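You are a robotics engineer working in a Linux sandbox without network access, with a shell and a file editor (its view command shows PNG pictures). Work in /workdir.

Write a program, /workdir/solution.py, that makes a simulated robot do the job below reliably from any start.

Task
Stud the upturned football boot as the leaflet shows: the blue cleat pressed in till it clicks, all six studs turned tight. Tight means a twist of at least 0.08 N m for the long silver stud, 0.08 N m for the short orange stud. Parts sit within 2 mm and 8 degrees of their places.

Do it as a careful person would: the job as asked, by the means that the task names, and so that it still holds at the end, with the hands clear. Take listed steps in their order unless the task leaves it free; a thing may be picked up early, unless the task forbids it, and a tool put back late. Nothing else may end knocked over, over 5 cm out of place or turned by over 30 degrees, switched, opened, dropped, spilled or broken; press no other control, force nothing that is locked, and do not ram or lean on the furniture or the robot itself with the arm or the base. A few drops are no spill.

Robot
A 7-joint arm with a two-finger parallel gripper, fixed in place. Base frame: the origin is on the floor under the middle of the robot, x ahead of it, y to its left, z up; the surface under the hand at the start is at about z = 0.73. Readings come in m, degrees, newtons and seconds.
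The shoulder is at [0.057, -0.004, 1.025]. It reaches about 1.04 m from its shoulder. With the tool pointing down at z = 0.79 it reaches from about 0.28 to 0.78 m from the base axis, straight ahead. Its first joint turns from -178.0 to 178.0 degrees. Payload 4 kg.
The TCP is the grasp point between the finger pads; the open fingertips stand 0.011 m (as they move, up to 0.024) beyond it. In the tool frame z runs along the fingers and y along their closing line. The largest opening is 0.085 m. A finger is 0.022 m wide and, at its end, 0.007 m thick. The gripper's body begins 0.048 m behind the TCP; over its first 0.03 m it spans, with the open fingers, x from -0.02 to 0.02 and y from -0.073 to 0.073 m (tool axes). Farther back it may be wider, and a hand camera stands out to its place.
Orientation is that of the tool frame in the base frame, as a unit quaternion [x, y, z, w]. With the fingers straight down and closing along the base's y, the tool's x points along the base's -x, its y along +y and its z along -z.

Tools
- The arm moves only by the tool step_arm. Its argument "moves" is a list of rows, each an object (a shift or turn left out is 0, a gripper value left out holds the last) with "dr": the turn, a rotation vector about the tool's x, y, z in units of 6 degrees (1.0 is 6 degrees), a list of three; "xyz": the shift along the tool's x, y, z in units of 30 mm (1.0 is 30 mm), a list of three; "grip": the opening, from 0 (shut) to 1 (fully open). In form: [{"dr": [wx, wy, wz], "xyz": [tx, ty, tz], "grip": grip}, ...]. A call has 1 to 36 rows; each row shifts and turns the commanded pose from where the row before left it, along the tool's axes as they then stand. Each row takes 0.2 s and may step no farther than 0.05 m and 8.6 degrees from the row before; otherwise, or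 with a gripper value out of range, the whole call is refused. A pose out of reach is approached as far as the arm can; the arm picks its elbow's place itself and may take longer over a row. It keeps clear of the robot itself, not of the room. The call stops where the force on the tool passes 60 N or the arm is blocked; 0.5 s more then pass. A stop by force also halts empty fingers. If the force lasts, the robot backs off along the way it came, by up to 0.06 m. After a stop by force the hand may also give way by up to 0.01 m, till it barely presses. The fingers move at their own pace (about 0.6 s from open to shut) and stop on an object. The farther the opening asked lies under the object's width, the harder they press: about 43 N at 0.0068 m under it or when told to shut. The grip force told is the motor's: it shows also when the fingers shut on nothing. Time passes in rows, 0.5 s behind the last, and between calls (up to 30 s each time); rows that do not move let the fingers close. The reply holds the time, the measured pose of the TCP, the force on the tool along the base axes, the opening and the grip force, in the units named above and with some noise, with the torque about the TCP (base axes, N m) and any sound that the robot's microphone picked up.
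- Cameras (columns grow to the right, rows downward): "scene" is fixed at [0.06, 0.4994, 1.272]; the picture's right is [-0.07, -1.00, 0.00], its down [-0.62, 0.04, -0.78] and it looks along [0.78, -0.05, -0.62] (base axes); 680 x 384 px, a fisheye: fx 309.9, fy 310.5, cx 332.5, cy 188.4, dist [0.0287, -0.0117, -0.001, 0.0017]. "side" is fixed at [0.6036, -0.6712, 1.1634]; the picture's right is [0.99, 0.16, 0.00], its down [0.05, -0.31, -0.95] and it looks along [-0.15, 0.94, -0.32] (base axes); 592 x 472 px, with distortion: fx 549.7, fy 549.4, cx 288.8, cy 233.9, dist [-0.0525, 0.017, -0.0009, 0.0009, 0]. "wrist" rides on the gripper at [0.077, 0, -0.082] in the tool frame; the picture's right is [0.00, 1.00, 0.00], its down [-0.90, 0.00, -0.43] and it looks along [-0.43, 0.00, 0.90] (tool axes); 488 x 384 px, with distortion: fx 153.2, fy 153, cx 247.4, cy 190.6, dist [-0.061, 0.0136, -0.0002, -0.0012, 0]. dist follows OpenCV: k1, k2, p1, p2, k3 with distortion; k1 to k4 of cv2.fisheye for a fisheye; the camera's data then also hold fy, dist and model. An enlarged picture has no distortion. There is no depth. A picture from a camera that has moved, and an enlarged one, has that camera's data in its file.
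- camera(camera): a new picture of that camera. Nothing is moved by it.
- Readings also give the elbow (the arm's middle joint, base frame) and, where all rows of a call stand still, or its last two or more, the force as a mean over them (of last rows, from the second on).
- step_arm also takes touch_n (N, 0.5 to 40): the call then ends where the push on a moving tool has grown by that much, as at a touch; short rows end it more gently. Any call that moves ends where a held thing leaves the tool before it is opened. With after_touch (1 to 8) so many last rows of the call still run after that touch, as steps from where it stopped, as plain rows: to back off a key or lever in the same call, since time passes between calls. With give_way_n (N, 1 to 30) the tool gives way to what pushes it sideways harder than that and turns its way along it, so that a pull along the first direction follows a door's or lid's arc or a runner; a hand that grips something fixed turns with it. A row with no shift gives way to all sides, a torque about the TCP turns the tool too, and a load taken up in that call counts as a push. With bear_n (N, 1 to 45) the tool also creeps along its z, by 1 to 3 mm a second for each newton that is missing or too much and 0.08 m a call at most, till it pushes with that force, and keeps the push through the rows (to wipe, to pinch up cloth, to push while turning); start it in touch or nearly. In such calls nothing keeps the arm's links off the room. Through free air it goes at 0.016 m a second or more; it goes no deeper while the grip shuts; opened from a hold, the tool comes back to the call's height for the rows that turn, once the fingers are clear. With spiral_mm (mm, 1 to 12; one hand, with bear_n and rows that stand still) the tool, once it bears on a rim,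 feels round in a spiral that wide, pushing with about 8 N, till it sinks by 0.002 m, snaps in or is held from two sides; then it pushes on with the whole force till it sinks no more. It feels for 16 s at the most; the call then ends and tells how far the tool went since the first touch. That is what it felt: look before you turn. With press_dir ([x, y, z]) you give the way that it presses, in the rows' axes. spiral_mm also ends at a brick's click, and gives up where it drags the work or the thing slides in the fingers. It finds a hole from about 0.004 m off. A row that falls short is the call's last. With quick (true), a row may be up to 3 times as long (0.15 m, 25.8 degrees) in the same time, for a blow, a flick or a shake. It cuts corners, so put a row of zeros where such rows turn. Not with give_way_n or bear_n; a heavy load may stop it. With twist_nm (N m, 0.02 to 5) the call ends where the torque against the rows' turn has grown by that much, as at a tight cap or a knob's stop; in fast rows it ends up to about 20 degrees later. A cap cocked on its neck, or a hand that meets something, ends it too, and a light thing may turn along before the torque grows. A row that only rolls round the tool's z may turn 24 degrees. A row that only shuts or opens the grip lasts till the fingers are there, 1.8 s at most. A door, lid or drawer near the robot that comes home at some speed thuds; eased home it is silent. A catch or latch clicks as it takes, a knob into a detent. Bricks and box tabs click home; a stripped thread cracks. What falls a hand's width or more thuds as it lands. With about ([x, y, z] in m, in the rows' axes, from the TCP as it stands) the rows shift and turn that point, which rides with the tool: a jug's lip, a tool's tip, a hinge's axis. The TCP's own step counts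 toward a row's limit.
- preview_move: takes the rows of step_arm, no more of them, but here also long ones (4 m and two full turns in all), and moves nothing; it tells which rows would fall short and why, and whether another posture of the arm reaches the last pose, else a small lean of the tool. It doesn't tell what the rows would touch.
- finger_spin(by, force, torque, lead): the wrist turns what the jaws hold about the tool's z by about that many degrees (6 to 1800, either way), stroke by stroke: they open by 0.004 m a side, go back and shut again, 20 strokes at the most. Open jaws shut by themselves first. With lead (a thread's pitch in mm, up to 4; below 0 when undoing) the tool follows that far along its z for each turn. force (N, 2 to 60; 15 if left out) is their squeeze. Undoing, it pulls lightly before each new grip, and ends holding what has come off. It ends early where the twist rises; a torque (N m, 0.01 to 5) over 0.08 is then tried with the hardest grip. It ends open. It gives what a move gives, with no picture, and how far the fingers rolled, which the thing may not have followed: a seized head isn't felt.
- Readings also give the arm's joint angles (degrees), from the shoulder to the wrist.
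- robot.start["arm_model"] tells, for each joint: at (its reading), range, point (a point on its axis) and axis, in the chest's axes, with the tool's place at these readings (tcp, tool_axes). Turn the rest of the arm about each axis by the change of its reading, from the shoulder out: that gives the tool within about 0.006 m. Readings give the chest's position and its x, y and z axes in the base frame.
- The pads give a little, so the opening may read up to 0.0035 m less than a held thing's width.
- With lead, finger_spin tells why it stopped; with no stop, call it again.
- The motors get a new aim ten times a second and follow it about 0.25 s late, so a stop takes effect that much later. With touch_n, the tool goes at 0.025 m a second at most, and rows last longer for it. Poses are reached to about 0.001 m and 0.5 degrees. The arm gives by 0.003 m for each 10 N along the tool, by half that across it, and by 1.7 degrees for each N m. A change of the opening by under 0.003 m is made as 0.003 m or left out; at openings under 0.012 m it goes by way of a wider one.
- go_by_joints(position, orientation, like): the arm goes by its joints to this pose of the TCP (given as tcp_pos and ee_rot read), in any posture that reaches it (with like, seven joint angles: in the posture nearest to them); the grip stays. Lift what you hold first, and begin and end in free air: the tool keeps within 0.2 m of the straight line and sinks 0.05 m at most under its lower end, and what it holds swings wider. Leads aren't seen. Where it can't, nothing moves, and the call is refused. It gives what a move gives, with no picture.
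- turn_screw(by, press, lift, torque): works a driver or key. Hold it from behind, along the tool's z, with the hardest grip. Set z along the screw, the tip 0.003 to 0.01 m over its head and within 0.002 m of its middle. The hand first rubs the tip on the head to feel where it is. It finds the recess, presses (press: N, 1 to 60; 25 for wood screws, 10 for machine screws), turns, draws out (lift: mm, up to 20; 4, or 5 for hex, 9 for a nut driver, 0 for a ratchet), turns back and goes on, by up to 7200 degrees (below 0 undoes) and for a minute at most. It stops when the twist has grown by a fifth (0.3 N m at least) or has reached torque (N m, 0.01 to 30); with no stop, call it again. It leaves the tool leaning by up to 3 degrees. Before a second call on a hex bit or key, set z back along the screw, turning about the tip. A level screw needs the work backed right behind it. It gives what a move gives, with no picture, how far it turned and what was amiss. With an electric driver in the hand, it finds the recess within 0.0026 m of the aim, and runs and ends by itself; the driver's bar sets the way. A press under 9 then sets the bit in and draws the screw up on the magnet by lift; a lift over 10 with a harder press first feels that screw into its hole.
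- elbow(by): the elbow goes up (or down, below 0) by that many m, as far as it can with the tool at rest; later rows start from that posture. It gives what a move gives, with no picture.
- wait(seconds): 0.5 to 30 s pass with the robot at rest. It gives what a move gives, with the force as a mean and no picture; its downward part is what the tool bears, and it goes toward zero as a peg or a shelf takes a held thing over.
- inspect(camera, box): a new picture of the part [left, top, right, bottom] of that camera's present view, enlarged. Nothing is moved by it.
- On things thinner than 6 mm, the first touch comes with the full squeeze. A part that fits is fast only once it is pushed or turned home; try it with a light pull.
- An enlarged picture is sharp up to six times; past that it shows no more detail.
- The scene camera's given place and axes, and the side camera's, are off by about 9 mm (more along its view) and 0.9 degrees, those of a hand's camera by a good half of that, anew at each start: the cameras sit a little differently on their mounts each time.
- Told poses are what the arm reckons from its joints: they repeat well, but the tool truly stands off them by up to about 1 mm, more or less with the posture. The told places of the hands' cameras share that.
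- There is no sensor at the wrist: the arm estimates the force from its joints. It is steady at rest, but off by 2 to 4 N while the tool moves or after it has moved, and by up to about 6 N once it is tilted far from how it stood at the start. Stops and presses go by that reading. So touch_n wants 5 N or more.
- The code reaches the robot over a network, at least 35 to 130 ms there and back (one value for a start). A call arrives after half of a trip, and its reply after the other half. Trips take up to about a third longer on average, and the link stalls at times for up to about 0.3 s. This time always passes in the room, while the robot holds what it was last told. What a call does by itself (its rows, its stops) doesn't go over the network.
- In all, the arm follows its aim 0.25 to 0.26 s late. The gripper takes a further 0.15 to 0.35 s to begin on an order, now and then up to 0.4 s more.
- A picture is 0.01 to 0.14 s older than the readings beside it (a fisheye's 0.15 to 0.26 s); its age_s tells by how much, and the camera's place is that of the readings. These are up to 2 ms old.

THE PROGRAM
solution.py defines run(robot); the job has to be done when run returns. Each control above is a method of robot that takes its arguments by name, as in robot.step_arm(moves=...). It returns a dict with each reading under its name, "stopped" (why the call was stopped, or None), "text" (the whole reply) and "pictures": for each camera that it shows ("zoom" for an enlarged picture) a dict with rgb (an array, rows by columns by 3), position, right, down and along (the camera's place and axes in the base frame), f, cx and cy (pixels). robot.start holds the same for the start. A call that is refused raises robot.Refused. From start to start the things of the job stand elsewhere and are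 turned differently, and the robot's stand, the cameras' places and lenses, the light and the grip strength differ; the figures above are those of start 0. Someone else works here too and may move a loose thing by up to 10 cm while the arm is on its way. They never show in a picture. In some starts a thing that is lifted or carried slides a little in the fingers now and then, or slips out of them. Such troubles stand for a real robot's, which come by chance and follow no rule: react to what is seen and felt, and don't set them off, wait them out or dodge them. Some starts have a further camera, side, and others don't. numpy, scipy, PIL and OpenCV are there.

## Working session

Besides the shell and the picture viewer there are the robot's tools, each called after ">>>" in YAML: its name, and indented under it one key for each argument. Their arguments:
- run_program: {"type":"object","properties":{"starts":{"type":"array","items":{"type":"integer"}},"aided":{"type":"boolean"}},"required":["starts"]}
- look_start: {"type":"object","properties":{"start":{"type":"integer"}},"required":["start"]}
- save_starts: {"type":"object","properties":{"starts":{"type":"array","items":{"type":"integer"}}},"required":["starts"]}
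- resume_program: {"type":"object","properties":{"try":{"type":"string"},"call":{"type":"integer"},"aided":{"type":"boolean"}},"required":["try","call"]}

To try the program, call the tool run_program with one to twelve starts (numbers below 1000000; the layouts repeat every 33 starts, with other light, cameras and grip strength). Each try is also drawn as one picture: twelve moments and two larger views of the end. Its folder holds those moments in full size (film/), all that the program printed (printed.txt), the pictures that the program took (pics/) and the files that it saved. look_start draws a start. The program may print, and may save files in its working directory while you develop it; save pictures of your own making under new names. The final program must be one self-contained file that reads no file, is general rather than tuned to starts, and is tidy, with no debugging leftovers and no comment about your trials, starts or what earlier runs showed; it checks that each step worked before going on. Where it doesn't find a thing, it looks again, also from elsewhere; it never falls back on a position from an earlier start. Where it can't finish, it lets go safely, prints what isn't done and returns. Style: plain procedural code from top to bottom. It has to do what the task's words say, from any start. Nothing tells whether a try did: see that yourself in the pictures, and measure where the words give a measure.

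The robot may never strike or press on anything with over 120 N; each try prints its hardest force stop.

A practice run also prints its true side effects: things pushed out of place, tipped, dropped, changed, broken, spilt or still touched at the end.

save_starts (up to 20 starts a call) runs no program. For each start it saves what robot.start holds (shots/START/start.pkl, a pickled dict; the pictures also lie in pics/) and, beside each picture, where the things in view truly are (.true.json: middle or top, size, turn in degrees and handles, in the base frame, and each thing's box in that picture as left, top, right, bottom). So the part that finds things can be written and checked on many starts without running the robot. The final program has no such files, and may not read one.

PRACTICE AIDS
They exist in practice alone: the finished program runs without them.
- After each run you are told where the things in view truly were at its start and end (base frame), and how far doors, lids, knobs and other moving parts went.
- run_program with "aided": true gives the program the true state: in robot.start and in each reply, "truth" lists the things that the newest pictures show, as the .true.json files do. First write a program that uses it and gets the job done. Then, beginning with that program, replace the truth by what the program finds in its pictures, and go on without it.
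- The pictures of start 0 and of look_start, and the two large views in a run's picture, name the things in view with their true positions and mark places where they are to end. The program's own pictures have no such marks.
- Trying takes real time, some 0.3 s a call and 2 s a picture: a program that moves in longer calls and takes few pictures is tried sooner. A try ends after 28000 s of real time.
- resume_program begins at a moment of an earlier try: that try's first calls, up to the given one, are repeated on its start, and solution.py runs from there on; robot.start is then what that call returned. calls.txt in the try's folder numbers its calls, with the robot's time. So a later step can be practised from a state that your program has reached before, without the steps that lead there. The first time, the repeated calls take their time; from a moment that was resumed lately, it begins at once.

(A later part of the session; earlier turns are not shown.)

```bash
cd /workdir && cat src/e_find.py src/f_plan.py
```

```text
# ---------------------------------------------------------------- finding the loose parts

def watch(point, distance, liked=80):
    """Brings the camera to where it sees a point, at about a distance and a heading; tells whether it could."""
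    goals, boxes = [], obstacles()
    for heading, pitch, farther in product(range(-90, 270, 30), (15, 0, 30, -15, 45, 60), (0, 0.05, 0.1)):
        goal = viewpoint(point, bearing(S.rack[:3, 0]) + heading, pitch, distance + farther, 20)
        goals.append((abs(pitch - 15) + 300 * farther + 0.1 * abs(heading - liked) + 10 * variation(), goal))
    for goal in cheapest(goals):
        if (hand_room(goal, S.width, boxes) > 0.01 and not hidden(S.boxes, point[None], (goal @ S.mount)[:3, 3])[0]
                and travel(goal)):
            rest()
            return True
    return False


def odd_spots(view, centre, least):
    """Places on a level where something of a part's size stands out from its ground, the clearest first."""
    places = centre + spaced([X, Y], 0.2005, MM).reshape(401, 401, 3)
    pixels = project(view, places)
    flat = sample(cv2.GaussianBlur(view.rgb, None, 1), pixels)
    contrast = np.log((flat + 12) / (cv2.medianBlur(flat.astype(np.uint8), 41) + 12.0))
    oddness = np.minimum(np.hypot((contrast[..., 0] - contrast[..., 2]) / 0.3, contrast.mean(2) / 0.7), 1) ** 2
    oddness = cv2.GaussianBlur(oddness * in_picture(view, pixels), None, 5)
    peaks = (oddness == cv2.dilate(oddness, np.ones((13, 13)))) & (oddness > least) & in_picture(view, pixels, 10)
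    return places[peaks][np.argsort(-oddness[peaks])]


def kind_at(view, place):
    red, green, blue = np.log(sample(view.rgb, project(view, place + spaced([X, Y], 0.006, 0.0005))[None])[0].T + 12)
    if np.percentile(blue - red, 70) > 0.5:
        return CLEAT
    return ORANGE if np.percentile(red - green, 70) > 0.37 else SILVER


def fit_standing(view, kind, seats):
    """The best fit of a part that stands upright on one of some seats, which are poses."""
    guesses = [seat @ pose(turn(Z, yaw)) for seat in seats for yaw in range(0, 10 if kind == CLEAT else 60, 10)]
    return fit_pose(view, kind, guesses, [X, Y], 0.0015, Z)


def identify(view, spot, kind):
    """The loose part of a kind that a picture shows in the direction of a spot, or None."""
    pixel, places = project(view, spot), []
    for frame, half in supports():
        level = frame[2, 3] + half[2]
        place = on_level(view, pixel, level + 0.008)
        if (np.abs(inward(frame, place)[:2]) < half[:2] + 0.003).all() and gaps([place], S.boxes)[0] > -0.004:
            places.append((place, level))
    fits = [fit_standing(view, kind, [pose(S.rack[:3, :3], hole)]) for hole in rack_holes(kind)
            if np.linalg.norm(on_level(view, pixel, hole[2] + 0.008)[:2] - hole[:2]) < 0.012]
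    propped = [(tilt, roll, 360) for tilt in range(15, 180, 15) for roll in (90, 0)]
    for rests in [RESTS[kind]] + [propped] * (S.setbacks > 1 and kind_at(view, spot) == kind):
        guesses = [resting(kind, turn(Z, yaw) @ turn(Y, tilt) @ turn(Z, roll), place, level)
                   for place, level in places for tilt, roll, period in rests for yaw in range(0, period, 10)]
        if guesses:
            fits.append(fit_pose(view, kind, guesses, [X, Y], 0.008, Z))
        frame, score = max(fits, key=lambda fit: fit[1], default=(None, 0))
        if score > GOOD_FIT:
            return SimpleNamespace(kind=kind, pose=frame, score=score)
    return None


def rack_holes(kind):
    return outward(S.rack, [RACK_SLOT] if kind == CLEAT else RACK_HOLES[[4, 3, 5, 2, 1, 0]])


def survey(wanted):
    """Finds the loose parts. Looks harder and farther afield while none of the wanted kind is seen."""
    near = [(0, 0.03, -0.008), (-0.14, 0.03, -0.008), (0.16, 0.03, -0.008)]
    far = [(0.03, 0.158, 0.127), (0.08, 0.115, 0), (0.2, 0.18, -0.008), (-0.145, 0.18, -0.008), (0, 0.24, -0.008),
           (-0.3, -0.04, -0.008), (0.35, -0.02, -0.008), (-0.48, -0.04, -0.008)]
    found = []
    for number, station in enumerate(near + near + far):
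        thorough, centre = number >= len(near), outward(S.rack, station)
        if any(part.kind == wanted for part in found) and (thorough or len(found + S.fitted) >= len(JOBS)):
            break
        if not watch(centre + 0.01 * Z, *((0.22, 0) if thorough else (0.27, 80))):
            continue
        if number == 0:
            find_leaflet()
        overview = look(centre, 2.3)
        spots = odd_spots(overview, centre, 0.35 if thorough else 0.58)
        screens = S.boxes[3:] + fingers(overview)
        for spot in spots[~hidden(screens, spots + 0.004 * Z, eye(overview)[:3, 3])][:14]:
            if gaps([spot], supports())[0] < 0.015 and is_new(spot, found, 0.013):
                view = look(spot)
                part = identify(view, spot, kind_at(view, spot))
                if part is not None and is_new(middle(part), found, 0.009):
                    found.append(part)
    S.parts = []
    for part in sorted(found, key=lambda part: -part.score):
        if [other.kind for other in S.parts + S.fitted].count(part.kind) < [kind for kind, _ in JOBS].count(part.kind):
            S.parts.append(part)


def is_new(place, found, distance):
    return all(np.linalg.norm(middle(part) - place) > distance for part in found + S.fitted)

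# ---------------------------------------------------------------- planning

def variation():
    """A random extra cost that grows with the setbacks, so that a failed choice is not simply repeated."""
    return S.chance.random() * min(max(S.setbacks - 1, 0), 3)


def cheapest(options):
    return [option for _, option in sorted(options, key=lambda pair: pair[0])]


def backed_off(hand, rise=0.035):
    """The pose from which the fingers come down on either side of a part."""
    way = unit(Z - hand[2, 1] * hand[:3, 1]) - hand[:3, 2]
    return shifted(hand, rise * way / max(way[2], 0.7))


def can_reach(hand, opening, boxes):
    """Whether the hand has room at a pose and on its way there, and the arm can follow."""
    if any(hand_room(backed_off(hand, rise), opening, boxes) < room
           for rise, room in ((0, 0.0007), (0.035, 0.004), (0.008, 0.001), (0.02, 0.001))):
        return False
    joints = posture(backed_off(hand))
    return joints is not None and solve_joints(hand, joints) is not None


def opening_for(part, hand):
    return np.ptp(outward(part.pose, shape(part.kind).corners) @ hand[:3, 1]) + 0.007


def is_upright(part):
    return angle(part.pose[:3, 2], Z) < 10


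def top_hold(roll, lean):
    """The hand's pose, in a part's frame, that holds it from above with the fingers just clear of its seat."""
    rotation = pointing(roll, lean)
    return pose(rotation, (min(5, lean / 3) * turn(Z, roll) @ X + (2 + 11 * rotation[2, 0]) * Z) * MM)


def top_grasp(part, work):
    """The hand's pose that takes an upright part by two flat sides, or None."""
    boxes, options = obstacles(part), []
    for roll in (work.heading, work.heading + 180) if part.kind == CLEAT else range(0, 360, 60):
        hand = part.pose @ top_hold(roll, work.lean)
        options.append((abs(wrapped(heading_of(hand) - bearing(S.boot[:3, 0]) - work.heading)), hand))
    return next((hand for hand in cheapest(options) if can_reach(hand, opening_for(part, hand), boxes)), None)


def rack_place(kind, held, opening, boxes):
    """A free upright pose in the rack that the hand can bring a part to as it holds it, or None."""
    unturned = heading_of(S.rack @ np.linalg.inv(held)) - bearing(S.rack[:3, 0])
    yaws = (0, 180) if kind == CLEAT else np.array([75, 90, 60, 105, 120, 45, 135, 20, 0]) - unturned
    for hole, yaw in product(rack_holes(kind), yaws):
        place = pose(S.rack[:3, :3] @ turn(Z, yaw), hole)
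        hand = shifted(place, 0.004 * Z) @ np.linalg.inv(held)
        if (gaps([hole + 0.012 * Z], boxes)[0] > 0.011 and can_reach(hand, opening + 0.004, boxes)
                and can_reach(shifted(hand, 0.022 * Z), opening, boxes)
                and any(can_reach(pose(S.rack[:3, :3] @ pointing(heading), hole + 0.003 * Z), 0.03, boxes)
                        for heading in (0, 180))):
            return place
    return None


def side_hold(roll, lean, depth):
    """The hand's pose, in a part's frame, that holds it from the side and leaves its thread or tang free."""
    rotation = pointing(roll, lean)
    aside = 11 + (depth * np.cos(np.radians(lean)) - 5) / np.sin(np.radians(lean))
    return pose(rotation, (4.3 * Z + rotation @ [aside, 0, depth]) * MM)


def side_grasp(part, boxes):
    """The hand's pose that takes a lying part so that it can be stood up in the rack, or None."""
    options = []
    for roll, lean, depth in product(range(0, 360, 90 if part.kind == CLEAT else 30), (82, 90, 74, 60, 45), (6, 5, 4, 3)):
        hand = part.pose @ side_hold(roll, lean, depth)
        if hand[2, 2] < -0.7:
            options.append((0.1 * abs(lean - 80) - depth + 5 * abs(hand[2, 1]) + variation(), hand))
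    for hand in cheapest(options):
        opening = opening_for(part, hand)
        if can_reach(hand, opening, boxes) and rack_place(
                part.kind, np.linalg.inv(hand) @ part.pose, opening, boxes) is not None:
            return hand
    return None


def loose_grasps(part):
    """All poses of the hand that pinch a part well enough to lay it elsewhere, the surest first."""
    corners, options = outward(part.pose, shape(part.kind).corners), []
    tilt = angle(part.pose[:3, 2], Z)
    first = bearing(part.pose[:3, 2 if 10 < tilt < 170 else 0])
    for yaw, lean, pitch in product(range(0, 360, 15), (0, -15, 15, -30, 30), (0, -15, 15, -30, 30, 45, 60)):
        rotation = pointing(first + yaw) @ turn(X, lean) @ turn(Y, pitch)
        local = corners @ rotation
        contacts = np.array([local[np.abs(local[:, 1] - side) < 0.0005].mean(0)
                             for side in (local[:, 1].min(), local[:, 1].max())])
        skew = np.linalg.norm((contacts[1] - contacts[0])[[0, 2]]) / np.ptp(local[:, 1])
        points, wanted = hand_shape(opening_for(part, pose(rotation)))
        lowest = (points @ rotation[2] - wanted).min()
        for aside in (0, -0.004, 0.004, -0.0075, 0.0075):
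            centre = rotation @ (contacts.mean(0) + aside * X)
            depth = min(0.007, (centre[2] + lowest - corners[:, 2].min() - 0.001) / -rotation[2, 2])
            if depth > 0.0015:
                cost = 12 * skew + abs(lean) / 15 + abs(pitch) / 30 + 200 * abs(aside) - 400 * min(depth, 0.005)
                options.append((cost + variation(), pose(rotation, centre + depth * rotation[:, 2])))
    return cheapest(options)


def free_spots(part, boxes):
    """A few places on the bench with room round them."""
    places = outward(S.rack, lattice((-130, 220), (0, 90), (-8, -8), 10))
    room = np.minimum(gaps(places, boxes[1:]), 0.04)
    merit = room - 0.03 * np.linalg.norm(places - middle(part), axis=1) - 0.03 * inward(S.rack, places)[:, 1]
    spots = []
    for index in np.argsort(-merit):
        if room[index] > 0.022 and all(np.linalg.norm(places[index] - spot) > 0.05 for spot in spots):
            spots.append(places[index])
    return spots[:5]


def relaying(part):
    """The hand's poses that take a part and lay it down in a handier way, or None.

    Best is a place from which it can be stood up next; else one where it lies on its side; else any with room.
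    """
    boxes, level, axis = obstacles(part), S.rack[2, 3] - RACK_HEIGHT, part.pose[:3, 2]
    places = list(product(free_spots(part, boxes), bearing(S.rack[:3, 0]) + np.array([-70, -90, -110, -45, 0, 45, 90, 135, 180])))
    tilt, roll, _ = RESTS[part.kind][0]

    @lru_cache
    def is_handy(index):
        spot, direction = places[index]
        return all(side_grasp(SimpleNamespace(kind=part.kind, pose=resting(
            part.kind, turn(Z, direction + off) @ turn(Y, tilt) @ turn(Z, roll), spot, level)), boxes) is not None
            for off in (-6, 6))

    grasps = []
    for hand in loose_grasps(part):
        if len(grasps) < 14 and all(np.linalg.norm(turn_between(hand, other)) > 10 for other in grasps) and can_reach(
                hand, opening_for(part, hand), boxes):
            grasps.append(hand)
    options = []
    for (rank, hand), (index, (spot, direction)) in product(enumerate(grasps), enumerate(places)):
        for tipping in (0, -30, 30, -45, 45, 75, 90) if abs(axis[2]) > 0.3 and abs(hand[2, 1]) < 0.1 else (0,):
            tipped = turn(hand[:3, 1], tipping) @ part.pose[:3, :3]
            slope = abs(tipped[2, 2])
            if tipping == 0 or slope < 0.3:
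                lying = resting(part.kind, turn(Z, direction - bearing(tipped[:, 2])) @ tipped, spot, level)
                cost = rank + 0.02 * index + 3 * slope + 30 * (slope > 0.3) + variation()
                move = (hand, lying @ np.linalg.inv(part.pose) @ hand)
                options += [(cost, (move, index)), (cost + 8, (move, None))]
    for (hand, put), index in cheapest(options):
        if can_reach(shifted(put, 0.004 * Z), opening_for(part, hand) + 0.008, boxes) and (index is None or is_handy(index)):
            return hand, put
    return None


def plan_work(kind, target):
    """How the hand is to stand over a place on the sole: its heading, its lean and the stroke it has room for.

    The hand leans where the place is too far away, or the wall too near, for it to stand upright.
    """
    boxes, options = S.boxes[len(supports()):], []
    for lean in (0, 10, 15, 20, 25, 30):
        merits = {}
        for heading in range(0, 360, 10):
            hand = pose(S.boot[:3, :3], target) @ top_hold(heading, lean)
            stretch = np.linalg.norm(outward(backed_off(hand), -S.arm.hand_length * Z) - S.arm.shoulder)
            roll = wrapped(heading_of(hand) - bearing(target - S.arm.shoulder))
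            merits[heading] = min(hand_room(hand, 0.025, boxes) / 0.008, (0.72 - stretch) / 0.025, (158 - abs(roll)) / 15, 1)
        for heading, stroke in product(range(0, 360, 90), [0]) if kind == CLEAT else product(merits, (120, 60)):
            merit = min(merits[(heading - rolled) % 360] for rolled in range(0, stroke + 1, 10))
            if merit > 0 and (lean == 0 or stroke < 120):
                options.append((lean - 25 * merit - stroke / 12 + abs(wrapped(heading - stroke / 2)) / 30,
                                SimpleNamespace(heading=heading, lean=lean, stroke=stroke, seat=target, turned=None)))
    for work in cheapest(options):
        if all(posture(pose(S.boot[:3, :3], target) @ top_hold(work.heading - rolled, work.lean)) is not None
               for rolled in (0, work.stroke)):
            return work
    raise RuntimeError(f"there is no room for the hand over the place of the {kind}")
```

```bash
cd /workdir && cat src/g_do.py
```

```text
# ---------------------------------------------------------------- handling a part

def expect_held():
    expect(S.width > 0.007, f"the {S.held.kind} slipped out of the fingers")


def come_down(hand):
    """Brings the open fingers down on either side of a part."""
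    settle(backed_off(hand, 0.02), 0.0007)
    slide(hand, 0.003, touch_n=15)
    expect(S.hand[2, 3] < hand[2, 3] + 0.0025, "the fingers met something on their way down")


def pick(part, hand):
    """Takes a part, after a last close look, and lifts it. Tells False if it lies otherwise than was thought."""
    grip(opening_for(part, hand))
    expect(travel(backed_off(hand)), f"there is no way to the {part.kind}")
    rest()
    view = look(middle(part))
    seen = identify(view, middle(part), part.kind)
    expect(seen is not None, f"the {part.kind} is no longer where it was")
    frame, score = fit_pose(view, part.kind, [part.pose], [X, Y], 0.002, Z)
    if seen.score > score + 0.1:
        part.pose = seen.pose
        return False
    hand = frame @ np.linalg.inv(part.pose) @ hand
    come_down(hand)
    grip(0)
    expect(S.width > 0.007, f"the fingers missed the {part.kind}")
    S.parts = [other for other in S.parts if other is not part]
    S.held = SimpleNamespace(kind=part.kind, pose=np.linalg.inv(S.hand) @ frame)
    slide(backed_off(hand), 0.006)
    expect_held()
    return True


def measure_held():
    """Measures how the part sits between the fingers, where it may have shifted or swivelled."""
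    kind, before = S.held.kind, S.held.pose
    rest()
    expect_held()
    sides = [before[:3, :3] @ turn(Z, roll) @ Y for roll in range(0, 360, 90 if kind == CLEAT else 30)]
    corners = shape(kind).corners @ before[:3, :3].T
    side = min(sides, key=lambda side: angle(side, Y) + 50 * abs(np.ptp(corners @ side) - S.width) / MM)
    waist = outward(before, 0.0045 * Z)
    guess = S.hand @ shifted(turned_about(before, waist, unit(np.cross(side, Y)), angle(side, Y)), -waist * Y)
    waist, closing = outward(guess, 0.0045 * Z), S.hand[:3, 1]
    view = look(waist)
    directions = [unit(np.cross(closing, waist - eye(view)[:3, 3])), closing / 8]
    frame, score = fit_pose(view, kind, [guess], directions, 0.008)
    other, better = fit_pose(view, kind, [turned_about(guess, waist, closing, tilt) for tilt in range(-48, 49, 6)],
                             directions, 0.008, closing)
    swivel = angle(frame[:3, 2], other[:3, 2])
    DEBUG_HELD(view, before, np.linalg.inv(S.hand) @ guess, frame, score, other, better)
    if swivel > (8 if kind == CLEAT else 3.5) and better > score + 0.003 * swivel:
        frame, score = other, better
    expect(score > GOOD_FIT, f"the {kind} sits askew in the fingers")
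    S.held.pose = np.linalg.inv(S.hand) @ frame
    S.held.pose[1, 3] = 0


def holding_at(place, height=0.0):
    """The hand's pose that has the held part by a height over a place."""
    return shifted(place, height * Z) @ np.linalg.inv(S.held.pose)


def held_height(place):
    return (S.hand @ S.held.pose)[2, 3] - place[2, 3]


def let_go():
    grip(S.width + 0.009)
    S.held = None
    slide(backed_off(S.hand), 0.005)


def find_again(part):
    """Looks how a part lies that the hand has just left."""
    rest()
    seen = identify(look(middle(part)), middle(part), part.kind)
    expect(seen is not None, f"the {part.kind} did not stay where it was put")
    S.parts.insert(0, seen)


def lay_down(put):
    expect(travel(backed_off(put)), "there is no way to the free place")
    slide(backed_off(put, 0.007), 0.005, touch_n=15)
    slide(backed_off(put, -0.001), 0.001, touch_n=12)
    expect_held()
    part = SimpleNamespace(kind=S.held.kind, pose=S.hand @ S.held.pose)
    let_go()
    find_again(part)


def touch_down(place, reach):
    """Lowers the held part's end, which is reach below its seat, on a place; tells how high the seat stays."""
    settle(holding_at(place, reach + 0.0025))
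    slide(shifted(S.aim, -0.0065 * Z), 0.001)
    expect_held()
    return held_height(place)


def feel_in(place):
    """Sets the held part's thread or tang well into a plain hole."""
    reach = -shape(S.held.kind).corners[:, 2].min()
    for _ in range(3):
        expect(hand_room(holding_at(place, 0.004), S.width, obstacles()) > -0.001,
               f"the {S.held.kind} has slid too far in the fingers")
        if touch_down(place, reach) < reach - 0.002:
            slide(holding_at(place, -0.0005), 0.001)
        if held_height(place) > reach - 0.003:
            note(S.robot.step_arm(moves=[{}] * 3, bear_n=8, spiral_mm=4, press_dir=(-S.hand[2, :3]).tolist()))
            S.aim = S.hand
        if held_height(place) < reach - 0.003:
            return
        slide(shifted(S.aim, 0.02 * Z), 0.004)
        measure_held()
    raise RuntimeError(f"the {S.held.kind} did not go into its hole")


def stand_in_rack():
    measure_held()
    place = rack_place(S.held.kind, S.held.pose, S.width + 0.005, obstacles())
    expect(place is not None, f"the {S.held.kind} cannot be stood up as it sits in the fingers")
    expect(travel(holding_at(place, 0.026)), "there is no way to the rack")
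    measure_held()
    feel_in(place)
    part = SimpleNamespace(kind=S.held.kind, pose=place)
    let_go()
    find_again(part)


def next_move(parts, work):
    """The part to take next, the hand's pose for that, and the one to lay it down with if it is only to be moved."""
    for part in sorted(parts, key=lambda part: not is_upright(part)):
        hand = top_grasp(part, work) if is_upright(part) else side_grasp(part, obstacles(part))
        if hand is not None:
            return part, hand, None
    kind, held = parts[0].kind, np.linalg.inv(side_hold(90, 90, 4))
    others = cheapest([(np.linalg.norm(middle(part) - middle(parts[0])), part) for part in S.parts if part.kind != kind])
    in_the_way = [part for part in others if rack_place(kind, held, 0.028, S.boxes + [box_round(part)]) is None]
    for part in in_the_way + parts + others:
        move = relaying(part)
        if move is not None:
            return (part, *move)
    raise RuntimeError(f"the hand cannot get at a {kind}")


def fetch(kind, work):
    """Gets a part of a kind into the fingers, upright and from above."""
    for _ in range(8):
        parts = [part for part in S.parts if part.kind == kind]
        expect(parts, f"no loose {kind} was found")
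        part, hand, put = next_move(parts, work)
        if not pick(part, hand):
            continue
        if put is not None:
            lay_down(put)
        elif is_upright(part):
            return
        else:
            stand_in_rack()
    raise RuntimeError(f"no {kind} could be stood up")


# ---------------------------------------------------------------- fitting

def withdrawn(hand, rise):
    return hand @ pose(place=rise / hand[2, 2] * Z)


def come_over_sole(work):
    """Carries the held part over its place on the sole, and measures part and place again from there."""
    def upright():
        yaw = work.heading - heading_of(np.linalg.inv(S.held.pose))
        return pose(S.boot[:3, :3] @ turn(Z, 180 * round(yaw / 180) if kind == CLEAT else yaw), work.seat)

    kind = S.held.kind
    expect(travel(withdrawn(holding_at(upright()), 0.028)), "there is no way to the boot")
    measure_held()
    expect(hand_room(holding_at(upright(), 0.004), S.width, obstacles()) > 0, f"the {kind} has slid too far in the fingers")
    view = look(work.seat, 3 if kind == CLEAT else 6)
    sockets = outward(S.boot, SOCKETS[2:]) if kind == CLEAT else [work.seat]
    seen = [(hole_near(view, socket, SOCKET_RADIUS), socket) for socket in sockets]
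    misses = [hole - socket for hole, socket in seen if hole is not None]
    expect(misses or kind == CLEAT, "the socket is not seen to be free")
    P("sole misses", (np.reshape(misses, (-1, 3))[:, :2] / MM).round(2).tolist())
    return shifted(upright(), np.median(misses, axis=0)) if misses else upright()


def find_mouth(place):
    """Sets the held stud's thread into a socket's mouth, where it stands lower than on the sole beside it."""
    reach = 0.006
    inwards = unit((S.boot[:3, 3] - place[:3, 3]) @ S.boot[:3, 1] * S.boot[:3, 1])
    level = touch_down(shifted(place, 0.009 * inwards), reach) - reach
    for radius, count in ((0, 1), (0.0012, 6), (0.0024, 12)):
        for step in range(count):
            slide(shifted(S.aim, 0.0065 * Z))
            if touch_down(shifted(place, radius * turn(Z, 360 * step / count) @ X + level * Z), reach) < reach - 0.0006:
                return
    raise RuntimeError(f"the {S.held.kind} did not find its socket")


def roll(axis, hold, first, last):
    """Turns the hand, whose pose is given from a point, about the upright through that point."""
    angles = np.linspace(first, last, int(np.ceil(abs(last - first) / (20 if hold[2, 2] < -0.999 else 7))) + 1)[1:]
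    reply = follow([pose(turn(Z, degrees), axis) @ hold for degrees in angles], quick=True)
    expect(not reply["stopped"], f"the hand was stopped while turning: {reply['stopped']}")


def set_in(work):
    """Sets the held part into its place on the sole, starts a stud's thread, and lets go."""
    place = come_over_sole(work)
    S.clicked = False
    if S.held.kind == CLEAT:
        feel_in(place)
        work.seat = place[:3, 3]
    else:
        find_mouth(place)
        work.seat = np.r_[(S.hand @ S.held.pose)[:2, 3], place[2, 3]]
        roll(work.seat - 0.003 * Z, shifted(S.hand, -work.seat), 0, -work.stroke)
    work.turned = work.stroke
    let_go()


def standing_part(kind, work):
    """The part that is seen standing in its place on the sole, or None."""
    over = pose(S.boot[:3, :3], work.seat) @ top_hold(work.heading - work.stroke / 2, work.lean)
    expect(travel(withdrawn(over, 0.035)), "there is no way to the boot")
    rest()
    spot = work.seat + 0.008 * Z
    view = look(spot)
    frame, score = fit_standing(view, kind, [pose(S.boot[:3, :3], work.seat + high * Z) for high in (0, 0.0025, 0.005)])
    P("standing %.2f" % score, (frame[:3, 3] - work.seat) / MM, round(bearing(frame[:3, 0]) % 60), true_near(spot))
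    if score < GOOD_FIT + 0.15:
        fallen = identify(view, spot, kind)
        if fallen is not None and fallen.score > score:
            return None
    is_there = score > GOOD_FIT or kind == kind_at(view, spot) == CLEAT
    return SimpleNamespace(kind=kind, pose=pose(frame[:3, :3], work.seat)) if is_there else None


def press_cleat(work):
    """Presses the cleat, which stands in its slot, with the shut fingers till it clicks."""
    cleat = standing_part(CLEAT, work)
    expect(cleat is not None, "the cleat did not stay in its slot")
    grip(0)
    home = pose(S.boot[:3, :3] @ pointing(work.heading, work.lean), work.seat + 0.012 * Z)
    home = home @ pose(place=0.011 * (work.lean > 0) * X)
    settle(shifted(home, 0.011 * Z))
    slide(home, 0.002)
    for _ in range(18):
        reply = slide(shifted(S.aim, -0.0025 * Z), 0.001)
        P("press", reply["wrist_force"], (S.hand - home)[:3, 3] / MM)
        if S.clicked or reply["stopped"] or reply["wrist_force"][2] > 50:
            break
    proud = S.hand[2, 3] - home[2, 3]
    slide(shifted(home, 0.025 * Z), 0.005)
    expect(proud < (0.002 if S.clicked else 0.0005), "the cleat did not click in")
    return cleat


def centred(axis):
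    """A point of a gripped stud's axis, corrected by where the stud holds the hand."""
    closing = unit(S.hand[:3, 1] * (X + Y))
    return axis + closing * (closing @ (S.hand[:3, 3] - axis))


def run_down(stud, work):
    """Turns a stud, stroke by stroke, till its corners pry the fingers open; tells how far it went."""
    def hold():
        return shifted(top_hold(heading, work.lean), max(0, 0.003 - THREAD_PITCH * work.turned / 360) * Z)

    heading, before = bearing(S.boot[:3, 0]) + work.heading, work.turned
    first = -((heading - bearing(stud.pose[:3, 0]) + 10) % 60) + 10
    grip(0.025)
    come_down(pose(turn(Z, first), work.seat) @ hold())
    while work.turned < THREAD_TURN[1]:
        if np.linalg.norm((S.hand - S.aim)[:2, 3]) > 0.0007:
            settle(S.aim)
        expect(grip(LIGHT_GRIP)["width"] > 0.015, f"the fingers lost the {stud.kind}")
        work.seat = centred(work.seat)
        angles = np.linspace(first, -work.stroke, int(np.ceil((first + work.stroke) / 20)) + 1)
        for start, end in zip(angles, angles[1:]):
            roll(work.seat - (0.002 if work.turned < 480 else 0.0004) * Z, hold(), start, end)
            work.turned += start - end
            DEBUG_TURN(work.turned, work.seat, 0.016)
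            if S.width > 0.017:
                let_go()
                return work.turned - before
        work.seat, first = centred(work.seat), 0
        grip(0.025)
        roll(work.seat, hold(), -work.stroke, 0)
    grip(0)
    S.held = SimpleNamespace(kind=stud.kind, pose=np.linalg.inv(S.hand) @ shifted(stud.pose, 0.005 * Z))
    raise RuntimeError(f"the thread of the {stud.kind} did not take")


def screw_stud(kind, work):
    """Turns a stud that stands in its socket till it is tight, and then tries it with a fresh grip."""
    for _ in range(4):
        stud = standing_part(kind, work)
        expect(stud is not None, f"the {kind} did not stay in its socket")
        if run_down(stud, work) <= 40:
            expect(work.turned > THREAD_TURN[0], f"the {kind} jams above its seat")
            return stud
    raise RuntimeError(f"the {kind} does not stay tight")


# ---------------------------------------------------------------- the job

def recover():
    """Gets the hand clear after a setback, and lays down what it still holds."""
    rest()
    if S.held is None or S.width < 0.007:
        S.held = None
        grip(min(S.width + 0.008, 0.026))
    boxes = obstacles()
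    ways = [backed_off(S.hand, 0.03), shifted(S.hand, 0.03 * Z), shifted(S.hand, -0.03 * S.hand[:3, 2])]
    slide(max(ways, key=lambda way: hand_room(way, S.width, boxes)), 0.006)
    if S.held is not None:
        part = SimpleNamespace(kind=S.held.kind, pose=S.hand @ S.held.pose)
        for spot, heading in product(free_spots(part, boxes), (-70, -100, -45, 0, 45)):
            put = pose(S.rack[:3, :3] @ pointing(heading), spot - 0.005 * Z)
            if can_reach(put, 0.035, boxes) and travel(backed_off(put)):
                slide(put, 0.0015, touch_n=12)
                let_go()
                break
    S.held = None
    grip(0.026)


def fit_part(kind, target):
    """Fits one part to its place on the boot, over again after setbacks; tells whether that was done."""
    work = plan_work(kind, outward(S.boot, target))
    for S.setbacks in range(ATTEMPTS):
        try:
            if S.setbacks:
                recover()
            if work.turned is None or standing_part(kind, work) is None:
                work.turned, work.seat = None, outward(S.boot, target)
                survey(kind)
                fetch(kind, work)
                set_in(work)
            S.fitted.append(press_cleat(work) if kind == CLEAT else screw_stud(kind, work))
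            return True
        except (RuntimeError, S.robot.Refused) as trouble:
            print(f"Setback: {trouble}.")
    return False


def run(robot):
    set_up(robot)
    try:
        measure_bench()
        if not all(fit_part(kind, target) for kind, target in JOBS):
            recover()
        watch(outward(S.rack, [0, 0.07, 0.05]), 0.36)
    except (RuntimeError, robot.Refused) as trouble:
        print(f"Stopped: {trouble}.")
    left = [kind for kind, _ in JOBS[len(S.fitted):]]
    print(f"Not done, still to be fitted: {', '.join(left)}." if left else "The cleat is in and all six studs are tight.")
```

```bash
cd /workdir && cat dev/dbg.py dev/mk.sh dev/ed.py dev/off.py dev/sim.py dev/s4.py dev/rs.py dev/tr.sh dev/racks.py
```

```text
import pickle, time, traceback
np.set_printoptions(precision=2,suppress=True,linewidth=220)
LOG=[]; T0=time.time(); CLOCK=[0]; CALLS=[0]; TRUTH=[[]]; OUT=open('trace.txt','w'); TURNS=[]
def P(*a): _print('[%4.0f|%4.0f|c%d|v%d]'%(time.time()-T0,CLOCK[0],CALLS[0],len(LOG)-1),*a,file=OUT,flush=True)
_print=print
def print(*a): P('PRINT',*a); _print('[%.0f c%d]'%(CLOCK[0],CALLS[0]),*a)
def wrap(name,after,before=None):
    f=globals()[name]
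    def g(*a,**k):
        if before: before(*a,**k)
        r=f(*a,**k); after(r,*a,**k); return r
    globals()[name]=g
class Counted:
    def __init__(s,r): s.r=r; s.start=r.start; s.Refused=r.Refused
    def __getattr__(s,n):
        def g(**k):
            CALLS[0]+=1
            try: r=getattr(s.r,n)(**k)
            except s.Refused as e: P('REFUSED',n,e); raise
            if n in('inspect','camera') and 'truth' in r: TRUTH[0]=r['truth']
            return r
        return g
def _enl(v,*a):
    v.id=len(LOG); LOG.append(dict(vars(v),rgb=cv2.imencode('.png',v.rgb.astype(np.uint8))[1].tobytes(),t=CLOCK[0],truth=TRUTH[0],call=CALLS[0]))
wrap('enlarge',_enl)
def extra(r):
    return ' | '.join(l for l in r['text'].split('\n') if not l.startswith(('time_s','tcp_pos','ee_rot','wrist_','width','finger_f','joint','elbow','chest','mean force')))
def _note(r,*a):
    CLOCK[0]=r['time_s']; S.last=(r['wrist_force'],r['wrist_torque'])
    if extra(r) and CALLS[0]: P('   >',extra(r)[:260],'F',r['wrist_force'])
wrap('note',_note)
def desc(p): return p and '%s(%.1f,%.1f,%.1f)t%db%d/%.2f'%(p.kind.split()[1][0],*inward(S.rack,middle(p))/MM,angle(p.pose[:3,2],Z),wrapped(bearing(p.pose[:3,2])-bearing(S.rack[:3,0])),getattr(p,'score',0))
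def hp(h): return h is not None and (round(wrapped(heading_of(h)-bearing(S.rack[:3,0]))),round(np.degrees(np.arctan2(h[2,0],-h[2,2]))),round(np.degrees(np.arcsin(h[2,1]))))
def true_near(p):
    T=[t for t in TRUTH[0] if 'stud' in t['name'] or 'cleat' in t['name']]
    t=min(T,key=lambda t:np.linalg.norm(t['centre']-p),default=None)
    return t if t and np.linalg.norm(t['centre']-p)<.03 else None
def DEBUG_HELD(view,before,square,frame,score,slid,better):
    k=S.held.kind; m=shape(k).middle; I=np.linalg.inv(view.hand); t=true_near(outward(frame,m))
    d=lambda F:'%s a%.0f'%(outward(F,m)/MM,np.degrees(np.arctan2(F[0,2],-F[2,2])))
    LOG[-1].update(tag='held',kind=k,before=before,square=square)
    P('held w%.1f'%(S.width/MM),'prior',d(square),'fit',d(I@frame),'%.2f'%score,'free',d(I@slid),'%.2f'%better,'TRUE',t and (inward(view.hand,t['centre'])/MM,t['tilt'],round(angle(frame[:3,2],Z))))
def DEBUG_TURN(turned,axis,flats):
    TURNS.append((len(S.fitted),turned,axis,flats,S.width,S.squeeze,S.hand,S.last,CLOCK[0]))
def _ident(r,view,spot,kind):
    t=true_near(spot); LOG[view.id].update(tag='part',kind=kind,spot=spot,found=r)
    P('identify',kind.split()[1],(inward(S.rack,spot)/MM).round(),desc(r),'TRUE',t and (t['name'].split()[1],r and (middle(r)-t['centre'])/MM,t['tilt']))
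wrap('identify',_ident)
wrap('measure_bench',lambda r:P('bench',S.mount_error[:3,3]/MM,turn_between(pose(),S.mount_error),round(S.focal_error,4),'rack',S.rack[:3,3]/MM,round(bearing(S.rack[:3,0]),2),'boot',inward(S.rack,S.boot[:3,3])/MM,round(bearing(S.boot[:3,0]),2)))
wrap('fit_mount',lambda r,*a:P('fit',r))
wrap('find_leaflet',lambda r:P('leaflet %.2f'%r,S.leaflet is not None and inward(S.rack,S.leaflet[:3,3])/MM))
wrap('travel',lambda r,g:r or P('NO WAY',hp(g)))
wrap('survey',lambda r,k:P('survey',*map(desc,S.parts)))
wrap('plan_work',lambda r,*a:P('work',r))
wrap('next_move',lambda r,*a:P('move',desc(r[0]),hp(r[1]),hp(r[2]),r[2] is not None and inward(S.rack,r[2][:3,3])/MM))
wrap('pick',lambda r,*a:P('pick',r,'w%.1f'%(S.width/MM)))
wrap('settle',lambda r,g,*a:np.linalg.norm((S.hand-g)[:2,3])>.0006 and P('settle miss',(S.hand-g)[:3,3]/MM))
wrap('touch_down',lambda r,p,reach:P('touch %.2f of %.1f'%(r/MM,reach/MM),'off',((S.hand@S.held.pose)-p)[:2,3]/MM,hp(S.hand)))
wrap('feel_in',lambda r,p:P('in %.2f'%(held_height(p)/MM),'off',((S.hand@S.held.pose)-p)[:2,3]/MM))
wrap('run_down',lambda r,s,w:P('ran',round(r),'total',round(w.turned)))
def dump():
    pickle.dump(dict(views=LOG,turns=TURNS,S={k:v for k,v in vars(S).items() if k not in('robot','hand_shapes')}),open('log.pkl','wb'))
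_run=run
def run(robot):
    try: _run(Counted(robot))
    except Exception: P(traceback.format_exc()); _print('CRASH',traceback.format_exc()[-300:])
    finally: P('END'); _print('end t=%.0f real=%.0f calls=%d views=%d fitted=%d'%(CLOCK[0],time.time()-T0,CALLS[0],len(LOG),len(S.fitted))); dump()
import copy
SNAPS={}
def snap(name):
    def before(*a,**k): SNAPS[(name,CALLS[0])]=copy.deepcopy(({k:v for k,v in vars(S).items() if k not in('robot','hand_shapes','lens')},a)); P('@',name)
    wrap(name,lambda *a,**k:None,before)
for _n in ('survey','pick','stand_in_rack','fit_part','set_in','press_cleat','screw_stud'):
    if _n in globals(): snap(_n)
def dump():
    pickle.dump(dict(views=LOG,turns=TURNS,snaps=SNAPS,S={k:v for k,v in vars(S).items() if k not in('robot','hand_shapes')}),open('log.pkl','wb'))
def restore(robot,run,name=None,call=None):
    L=pickle.load(open(f'/workdir/runs/{run}/log.pkl','rb')); vars(S).update(L['S']); a=None
    if name: st,a=L['snaps'][(name,call)]; vars(S).update(st); CALLS[0]=call
    S.robot,S.hand_shapes=robot,{}; note(robot.start)
    if not name: S.aim=S.hand
    return a
#!/bin/sh
cd /workdir; cat src/*.py dev/dbg.py > solution.py; printf '%s\n' "$@" >> solution.py; python3 -m pyflakes solution.py 2>/dev/null | head; python3 -c "import ast;ast.parse(open('solution.py').read())"
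import re,glob
def put(name,text,after=None):
    """replace top-level function name by text (or insert after another)"""
    for p in sorted(glob.glob('/workdir/src/*.py')):
        s=open(p).read()
        m=re.search(r'^(@lru_cache\n)?def %s\(.*?(?=\n\n\n|\Z)'%(after or name),s,re.S|re.M)
        if m:
            end='\n' if m.end()==len(s) else ''
            new=(m.group(0).rstrip('\n')+'\n\n\n' if after else '')+text.strip('\n')+end
            s=s[:m.start()]+new+s[m.end():] if text.strip() else s[:m.start()]+s[m.end()+3:]
            open(p,'w').write(s); return
    raise SystemExit('no '+name)
def sub(a,b):
    n=0
    for p in sorted(glob.glob('/workdir/src/*.py')):
        s=open(p).read(); n+=s.count(a); open(p,'w').write(s.replace(a,b))
    if n!=1: print('sub count',n,a[:50])
import sys,pickle,json,glob,os
sys.path.insert(0,'/workdir')
for f in sorted(glob.glob('/workdir/src/*.py')): exec(compile(open(f).read(),f,'exec'))
from mont import mont
np.set_printoptions(precision=2,suppress=True,linewidth=200)
def load(run):
    L=pickle.load(open(f'/workdir/runs/{run}/log.pkl','rb'))
    vars(S).clear(); vars(S).update(L['S']); S.hand_shapes={}
    V=[]
    for v in L['views']:
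        v=dict(v)
        if isinstance(v['rgb'],bytes): v['rgb']=cv2.imdecode(np.frombuffer(v['rgb'],np.uint8),1)
        v['rgb']=v['rgb'].astype(np.float32); V.append(SimpleNamespace(**v))
    return V
def bgr(v): return np.ascontiguousarray(np.clip(getattr(v,'rgb',v),0,255).astype(np.uint8)[...,::-1])
def things(s):
    T={}
    for f in glob.glob(f'/workdir/shots/{s}/pics/*.true.json'):
        for t in json.load(open(f))['things']: T[(t['name'],tuple(t['centre']))]=t
    return list(T.values())
def wide(pic,scale=1.0):
    K=np.array([[pic['f'],0,pic['cx']],[0,pic.get('fy',pic['f']),pic['cy']],[0,0,1]])
    K2=K.copy(); K2[1,1]=K2[0,0]; K2[:2]*=scale
    h,w=pic['rgb'].shape[:2]; size=(int(w*scale),int(h*scale)); d=np.array(pic.get('dist',np.zeros(5)),float)
    m=(cv2.fisheye if len(d)==4 else cv2).initUndistortRectifyMap(K,d,np.eye(3),K2,size,cv2.CV_32FC1)
    return SimpleNamespace(rgb=cv2.remap(pic['rgb'],*m,1).astype(np.float32),told=told_frame(pic),f=K2[0,0],centre=K2[:2,2])
def poly(im,v,pts,col=(0,255,0),closed=True,s=1):
    cv2.polylines(im,[np.round(((project(v,pts)+.5)*s-.5)*16).astype(np.int32)],closed,col,1,cv2.LINE_AA,4)
exec(open('/workdir/dev/off.py').read())
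import time,collections
RK=pickle.load(open('/workdir/dev/racks.pkl','rb'))
KIND=lambda n: CLEAT if 'cleat' in n else SILVER if 'silver' in n else ORANGE
def swing(goal,j): S.aim=S.hand=goal; S.joints=j; return {'stopped':None}
def go(goal):
    j=solve_joints(goal,S.joints); expect(j is not None,'IK slide'); S.aim=S.hand=goal; S.joints=j
def rest(): pass
def setup(s,rnd=None):
    st=pickle.load(open(f'/workdir/shots/{s}/start.pkl','rb')); set_up(SimpleNamespace(start=st,Refused=KeyError))
    S.rack=RK[s]; S.boot=S.rack@pose(place=[0,.158,.117]); T=things(s)
    L=[t for t in T if 'leaf' in t['name']]
    F=pose(turn(Z,L[0]['yaw']),np.r_[L[0]['centre'][:2],.73]) if L else S.rack@pose(place=[-.38,.13,-.016])
    S.leaflet=F@pose(turn(X,-29),[.21,-.0965,.002]) if L else RK[100+s]; S.boxes=furniture()
    for t in T:
        if 'stud' in t['name'] or 'cleat' in t['name']:
            k=KIND(t['name']); c=np.array(t['centre']); tilt=t['tilt']; yaw=t['yaw']-(90 if k==CLEAT else 0)
            if rnd is not None:
                while True:
                    c=outward(S.rack,[rnd.uniform(-.21,.21),rnd.uniform(-.05,.1),0]); yaw=rnd.uniform(0,360)
                    tilt,roll,_=RESTS[k][rnd.choice(4,p=[.85,.07,.05,.03])]
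                    F=resting(k,turn(Z,yaw)@turn(Y,tilt)@turn(Z,roll),c,.73)
                    if gaps(outward(F,shape(k).corners),S.boxes[1:]).min()>0 and all(np.linalg.norm(middle(p)-c)>.03 for p in S.parts) and np.hypot(*c[:2])<.8: break
            elif tilt==0: F=pose(turn(Z,yaw),min(rack_holes(k),key=lambda h:np.linalg.norm(h-c)))
            else: F=resting(k,turn(Z,yaw)@turn(Y,90 if abs(tilt-90)<5 else tilt)@turn(Z,RESTS[k][0][1]),c,.73)
            S.parts.append(SimpleNamespace(kind=k,pose=F))
    g=viewpoint(outward(S.rack,[0,.07,0]),bearing(S.rack[:3,0])+90,25,.38,5); swing(g,posture(g)); S.width=.03
def desc(p): return '%s(%d,%d)t%db%d'%(p.kind.split()[1][0],*inward(S.rack,middle(p))[:2]/MM,angle(p.pose[:3,2],Z),wrapped(bearing(p.pose[:3,2])-bearing(S.rack[:3,0])))
def sim(s,rnd=None):
    setup(s,rnd); log=''; t0=time.time()
    try:
      for kind,target in JOBS:
        for st in [(0, 0.03, 0), (-0.14, 0.03, 0), (0.16, 0.03, 0)][:3 if kind==CLEAT else 1]:
            if not watch(outward(S.rack,st),.27): log+='[nowatch %s]'%st[0]
        work=plan_work(kind,outward(S.boot,target))
        for n in range(6):
            parts=[p for p in S.parts if p.kind==kind]; part=parts[0]
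            part,hand,put=next_move(parts,work); S.width=opening_for(part,hand); d=desc(part)
            expect(travel(backed_off(hand)),'way to part'); go(hand)
            S.parts=[p for p in S.parts if p is not part]; S.held=SimpleNamespace(kind=part.kind,pose=np.linalg.inv(hand)@part.pose); S.width-=.007
            go(backed_off(hand))
            if put is not None:
                expect(travel(backed_off(put)),'way to put'); F=put@S.held.pose; log+='L' if part.kind==kind else 'N'
                tilt=angle(F[:3,2],Z)
                if 70<tilt<110: F=resting(part.kind,turn(Z,bearing(F[:3,2]))@turn(Y,90)@turn(Z,RESTS[part.kind][0][1]),outward(F,shape(part.kind).middle),.73)
            elif is_upright(part): break
            else:
                F=rack_place(kind,S.held.pose,S.width+.005,obstacles()); expect(F is not None,'rack place')
                expect(travel(holding_at(F,.026)),'way to rack'); go(holding_at(F,.002)); go(backed_off(S.hand)); log+='S'
            S.parts.insert(0,SimpleNamespace(kind=part.kind,pose=F)); S.held=None
        else: raise RuntimeError('loop')
        sock=outward(S.boot,target)
        place=pose(S.boot[:3,:3]@turn(Z,work.heading-heading_of(np.linalg.inv(S.held.pose))),sock); log+='/%d%s'%(work.lean,'\''*(work.stroke==60))
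        expect(travel(holding_at(place,.026)),'way to boot'); go(holding_at(place)); go(backed_off(S.hand)); S.held=None; S.width=.025
        S.fitted.append(SimpleNamespace(kind=kind,pose=place)); log+=' '
    except RuntimeError as e: log+=' FAIL %s %s'%(e,desc(part)+' want '+' '.join(map(desc,parts)))
    return '%d %s %.0fs'%(s,log,time.time()-t0)
def job(a): return sim(a%33,np.random.default_rng(a) if a>=33 else None)
if __name__=='__main__':
    from multiprocessing import Pool
    cv2.setNumThreads(1)
    for r in Pool(2).imap(job,eval(sys.argv[1])): print(r,flush=True)
__name__='x'
exec(open('/workdir/dev/sim.py').read())
NM='bench rack plate heel fore toe ped mast leaf strap wall tips shoes shelf'.split()+['part']*9
def why(hand,op,boxes):
    pts,w=hand_shape(op)
    for rise,room in ((0, 0.0007), (0.008, 0.001), (0.02, 0.001), (0.035, 0.004)):
        P=outward(backed_off(hand,rise),pts); g=np.array([gaps(P,[b])-w for b in boxes]); i,j=np.unravel_index(g.argmin(),g.shape)
        if g.min()<room: return '%s@%d:%s'%(NM[i],rise/MM,'tip' if pts[j,2]>-.039 else 'cam' if pts[j,0]>.05 else 'link' if abs(pts[j,0])<.021 and pts[j,2]>-.116 else 'body')
    j=posture(backed_off(hand))
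    return 'ik' if j is None or solve_joints(hand,j) is None else 'ok'
def hp(h): return (round(wrapped(heading_of(h)-bearing(S.rack[:3,0]))),round(np.degrees(np.arcsin(h[2,0]))),round(np.degrees(np.arcsin(h[2,1]))))
if len(sys.argv)>1:
  for s,u,v in ((18,-149,96),(20,-138,90),(23,-135,88),(32,-155,45),(27,182,166)):
    setup(s); part=min(S.parts,key=lambda p:np.linalg.norm(inward(S.rack,middle(p))[:2]/MM-[u,v])); B=obstacles(part)
    R=[(why(h,opening_for(part,h),B),h) for h in loose_grasps(part)]
    print(s,[desc(p) for p in S.parts],collections.Counter(r for r,_ in R).most_common(12),[hp(h) for r,h in R if r=='ok'][:8],[hp(h) for r,h in R if r=='ik'][:5])
    print('   spots',(inward(S.rack,free_spots(part,B))[:,:2]/MM).round().tolist())
  for s in (5,8,12,21):
    setup(s); part=[p for p in S.parts if p.kind==CLEAT][0]; B=obstacles(part); print(s,[desc(p) for p in S.parts])
    for sp in free_spots(part,B):
        print('  ',(inward(S.rack,sp)[:2]/MM).round(),[why(resting(CLEAT,S.rack[:3,:3]@turn(Z,b)@turn(Y,90)@turn(Z,90),sp,.73)@side_hold(270,90,4),.028,B) for b in (-110,-90,-70,-45,0,45,90)])
__name__='x'
exec(open('/workdir/dev/sim.py').read())
def snapat(run,name,call):
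    L=pickle.load(open(f'/workdir/runs/{run}/log.pkl','rb')); vars(S).clear(); vars(S).update(L['S']); st,a=L['snaps'][(name,call)]; vars(S).update(st); S.hand_shapes={}; return a
def hp(h): return (round(wrapped(heading_of(h)-bearing(S.rack[:3,0]))),round(np.degrees(np.arctan2(h[2,0],-h[2,2]))),round(np.degrees(np.arcsin(h[2,1]))))
def show(way):
    for h,j in [(S.aim,S.joints)]+(way or []): print('  ',(inward(S.rack,h[:3,3])/MM).round(),hp(h),j.round())
#!/bin/sh
# usage: tr.sh run from_call to_call [width]
awk -F'|' -v a=$2 -v b=$3 '{c=substr($3,2)+0; if(c>=a&&c<=b) print}' /workdir/runs/$1/trace.txt | grep -v -e '] @' -e 'settle miss' -e '] fit \[' | cut -d'|' -f3- | sed -e 's/array//g' -e 's/  */ /g' | cut -c1-${4:-170}
exec(open('/workdir/dev/off.py').read())
R={}
xs=np.linspace(-.15,.15,12)
inn=np.array([[x,y,0] for x in xs for y in (-.012,.012)]+[[x,y,0] for x in (-.158,.158) for y in (-.012,-.008,.008,.012)])
out=np.array([[x,y,0] for x in xs for y in (-.023,.023)]+[[x,y,0] for x in (-.167,.167) for y in (-.012,-.008,.008,.012)])
sole=np.array([[x,.158+y,.117] for x in (-.115,-.06,.01,.04,.115) for y in (-.012,.012)])
for s in range(33):
    st=pickle.load(open(f'shots/{s}/start.pkl','rb')); set_up(SimpleNamespace(start=st)); V=[]
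    for c in ('side','scene'):
        pic=st['pictures'][c]; v=wide(pic)
        T=[t for t in json.load(open(f'shots/{s}/pics/000_{c}.true.json'))['things'] if 'box' in t and ('stud' in t['name'] or 'cleat' in t['name'])]
        if len(T)<4: continue
        K=np.array([[pic['f'],0,pic['cx']],[0,pic.get('fy',pic['f']),pic['cy']],[0,0,1]]); d=np.array(pic['dist'],float)
        u=np.array([[(t['box'][0]+t['box'][2])/2-.5,(t['box'][1]+t['box'][3])/2-.5] for t in T])[None]
        u=(cv2.fisheye if len(d)==4 else cv2).undistortPoints(u,K,d).reshape(-1,2)*v.f+v.centre
        v.centre=v.centre+np.median(u-project(v,[t['centre'] for t in T]),0); V.append(v); break
    m=np.mean([t['centre'] for t in things(s) if 'stud' in t['name']],0); m[2]=.746
    pl=m+spaced([X,Y],.16,.002); best=(-9,)
    for yaw in range(-180,180,45):
        Rr=turn(Z,yaw); sc=0
        for v in V:
            g=np.log(v.rgb[...,1]+10); f=lambda q:sample(g,project(v,pl[:,None]+q@Rr.T))
            a=f(inn); sc=sc+np.tanh((a-f(out))/.4).mean(1)+.3*np.tanh((f(sole)-a.mean(1)[:,None])/.2).mean(1)
        if sc.max()>best[0]: best=(sc.max(),yaw,pl[sc.argmax()])
    R[s]=pose(turn(Z,best[1]),best[2])
    S.rack=R[s]; S.boot=S.rack@pose(place=[0,.158,.117]); look=lambda *a:V[0]; sc=find_leaflet(); R[100+s]=S.leaflet
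    L=[t for t in things(s) if 'leaf' in t['name']]
    print(s,'%.2f'%sc,(inward(S.rack,S.leaflet[:3,3])[:2]/MM).round(),[(inward(S.rack,outward(pose(turn(Z,t['yaw']),t['centre']),[.21,-.0965,0]))[:2]/MM).round().tolist() for t in L],end=' | ' if s%3<2 else '\n')
pickle.dump(R,open('dev/racks.pkl','wb'))
```

```bash
cd /workdir && ls runs | tail -30; ls shots | head -50; ls shots/14; cat shots/14/pics/*wrist*.true.json 2>/dev/null | head -80
```

```text
003_start0
004_start0
005_start0
006_start0
007_start0
008_start0
009_start0
010_start0
011_start0
012_start0
012_start16
012_start2
013_start28
014_start0
015_start0
015_start1
015_start3
015_start6
016_start6
017_start0
018_start0
018_start1
018_start3
018_start4
018_start6
018_start7
019_start1
019_start6
020_start6
0
1
10
11
12
13
14
15
16
17
18
19
2
20
21
22
23
24
25
26
27
28
29
3
30
31
32
4
5
6
7
8
9
pics
start.pkl
{"time_s": 0.0, "things": [{"name": "blue centre cleat", "centre": [0.615, 0.076, 0.736], "size": [0.021, 0.012, 0.019], "yaw": -124.0, "tilt": 90, "foot_top_z": [0.73, 0.742]}, {"name": "long silver stud", "centre": [0.556, 0.144, 0.738], "size": [0.016, 0.018, 0.025], "yaw": 14.0, "tilt": 90, "foot_top_z": [0.73, 0.746]}, {"name": "long silver stud", "centre": [0.651, 0.05, 0.738], "size": [0.016, 0.018, 0.025], "yaw": -51.0, "tilt": 90, "foot_top_z": [0.73, 0.746]}, {"name": "short orange stud", "centre": [0.719, -0.023, 0.738], "size": [0.016, 0.018, 0.02], "yaw": -133.0, "tilt": 90, "foot_top_z": [0.73, 0.746]}, {"name": "short orange stud", "centre": [0.468, 0.296, 0.738], "size": [0.016, 0.018, 0.02], "yaw": 97.0, "tilt": 90, "foot_top_z": [0.73, 0.746], "box": [215, 221, 222, 226]}, {"name": "short orange stud", "centre": [0.702, 0.171, 0.738], "size": [0.016, 0.018, 0.02], "yaw": 60.0, "tilt":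 90, "foot_top_z": [0.73, 0.746], "box": [189, 270, 195, 275]}, {"name": "short orange stud", "centre": [0.733, 0.026, 0.738], "size": [0.016, 0.018, 0.02], "yaw": 155.0, "tilt": 90, "foot_top_z": [0.73, 0.746]}, {"name": "boot leaflet", "centre": [0.471, 0.509, 0.863], "size": [0.42, 0.193, 0.265], "yaw": -49.0, "tilt": 0, "foot_top_z": [0.73, 0.995], "box": [218, 158, 470, 328]}, {"name": "yellow sneaker", "centre": [0.149, 0.784, 1.038], "size": [0.224, 0.084, 0.081], "yaw": -135.0, "tilt": 0, "foot_top_z": [0.997, 1.079]}]}
```

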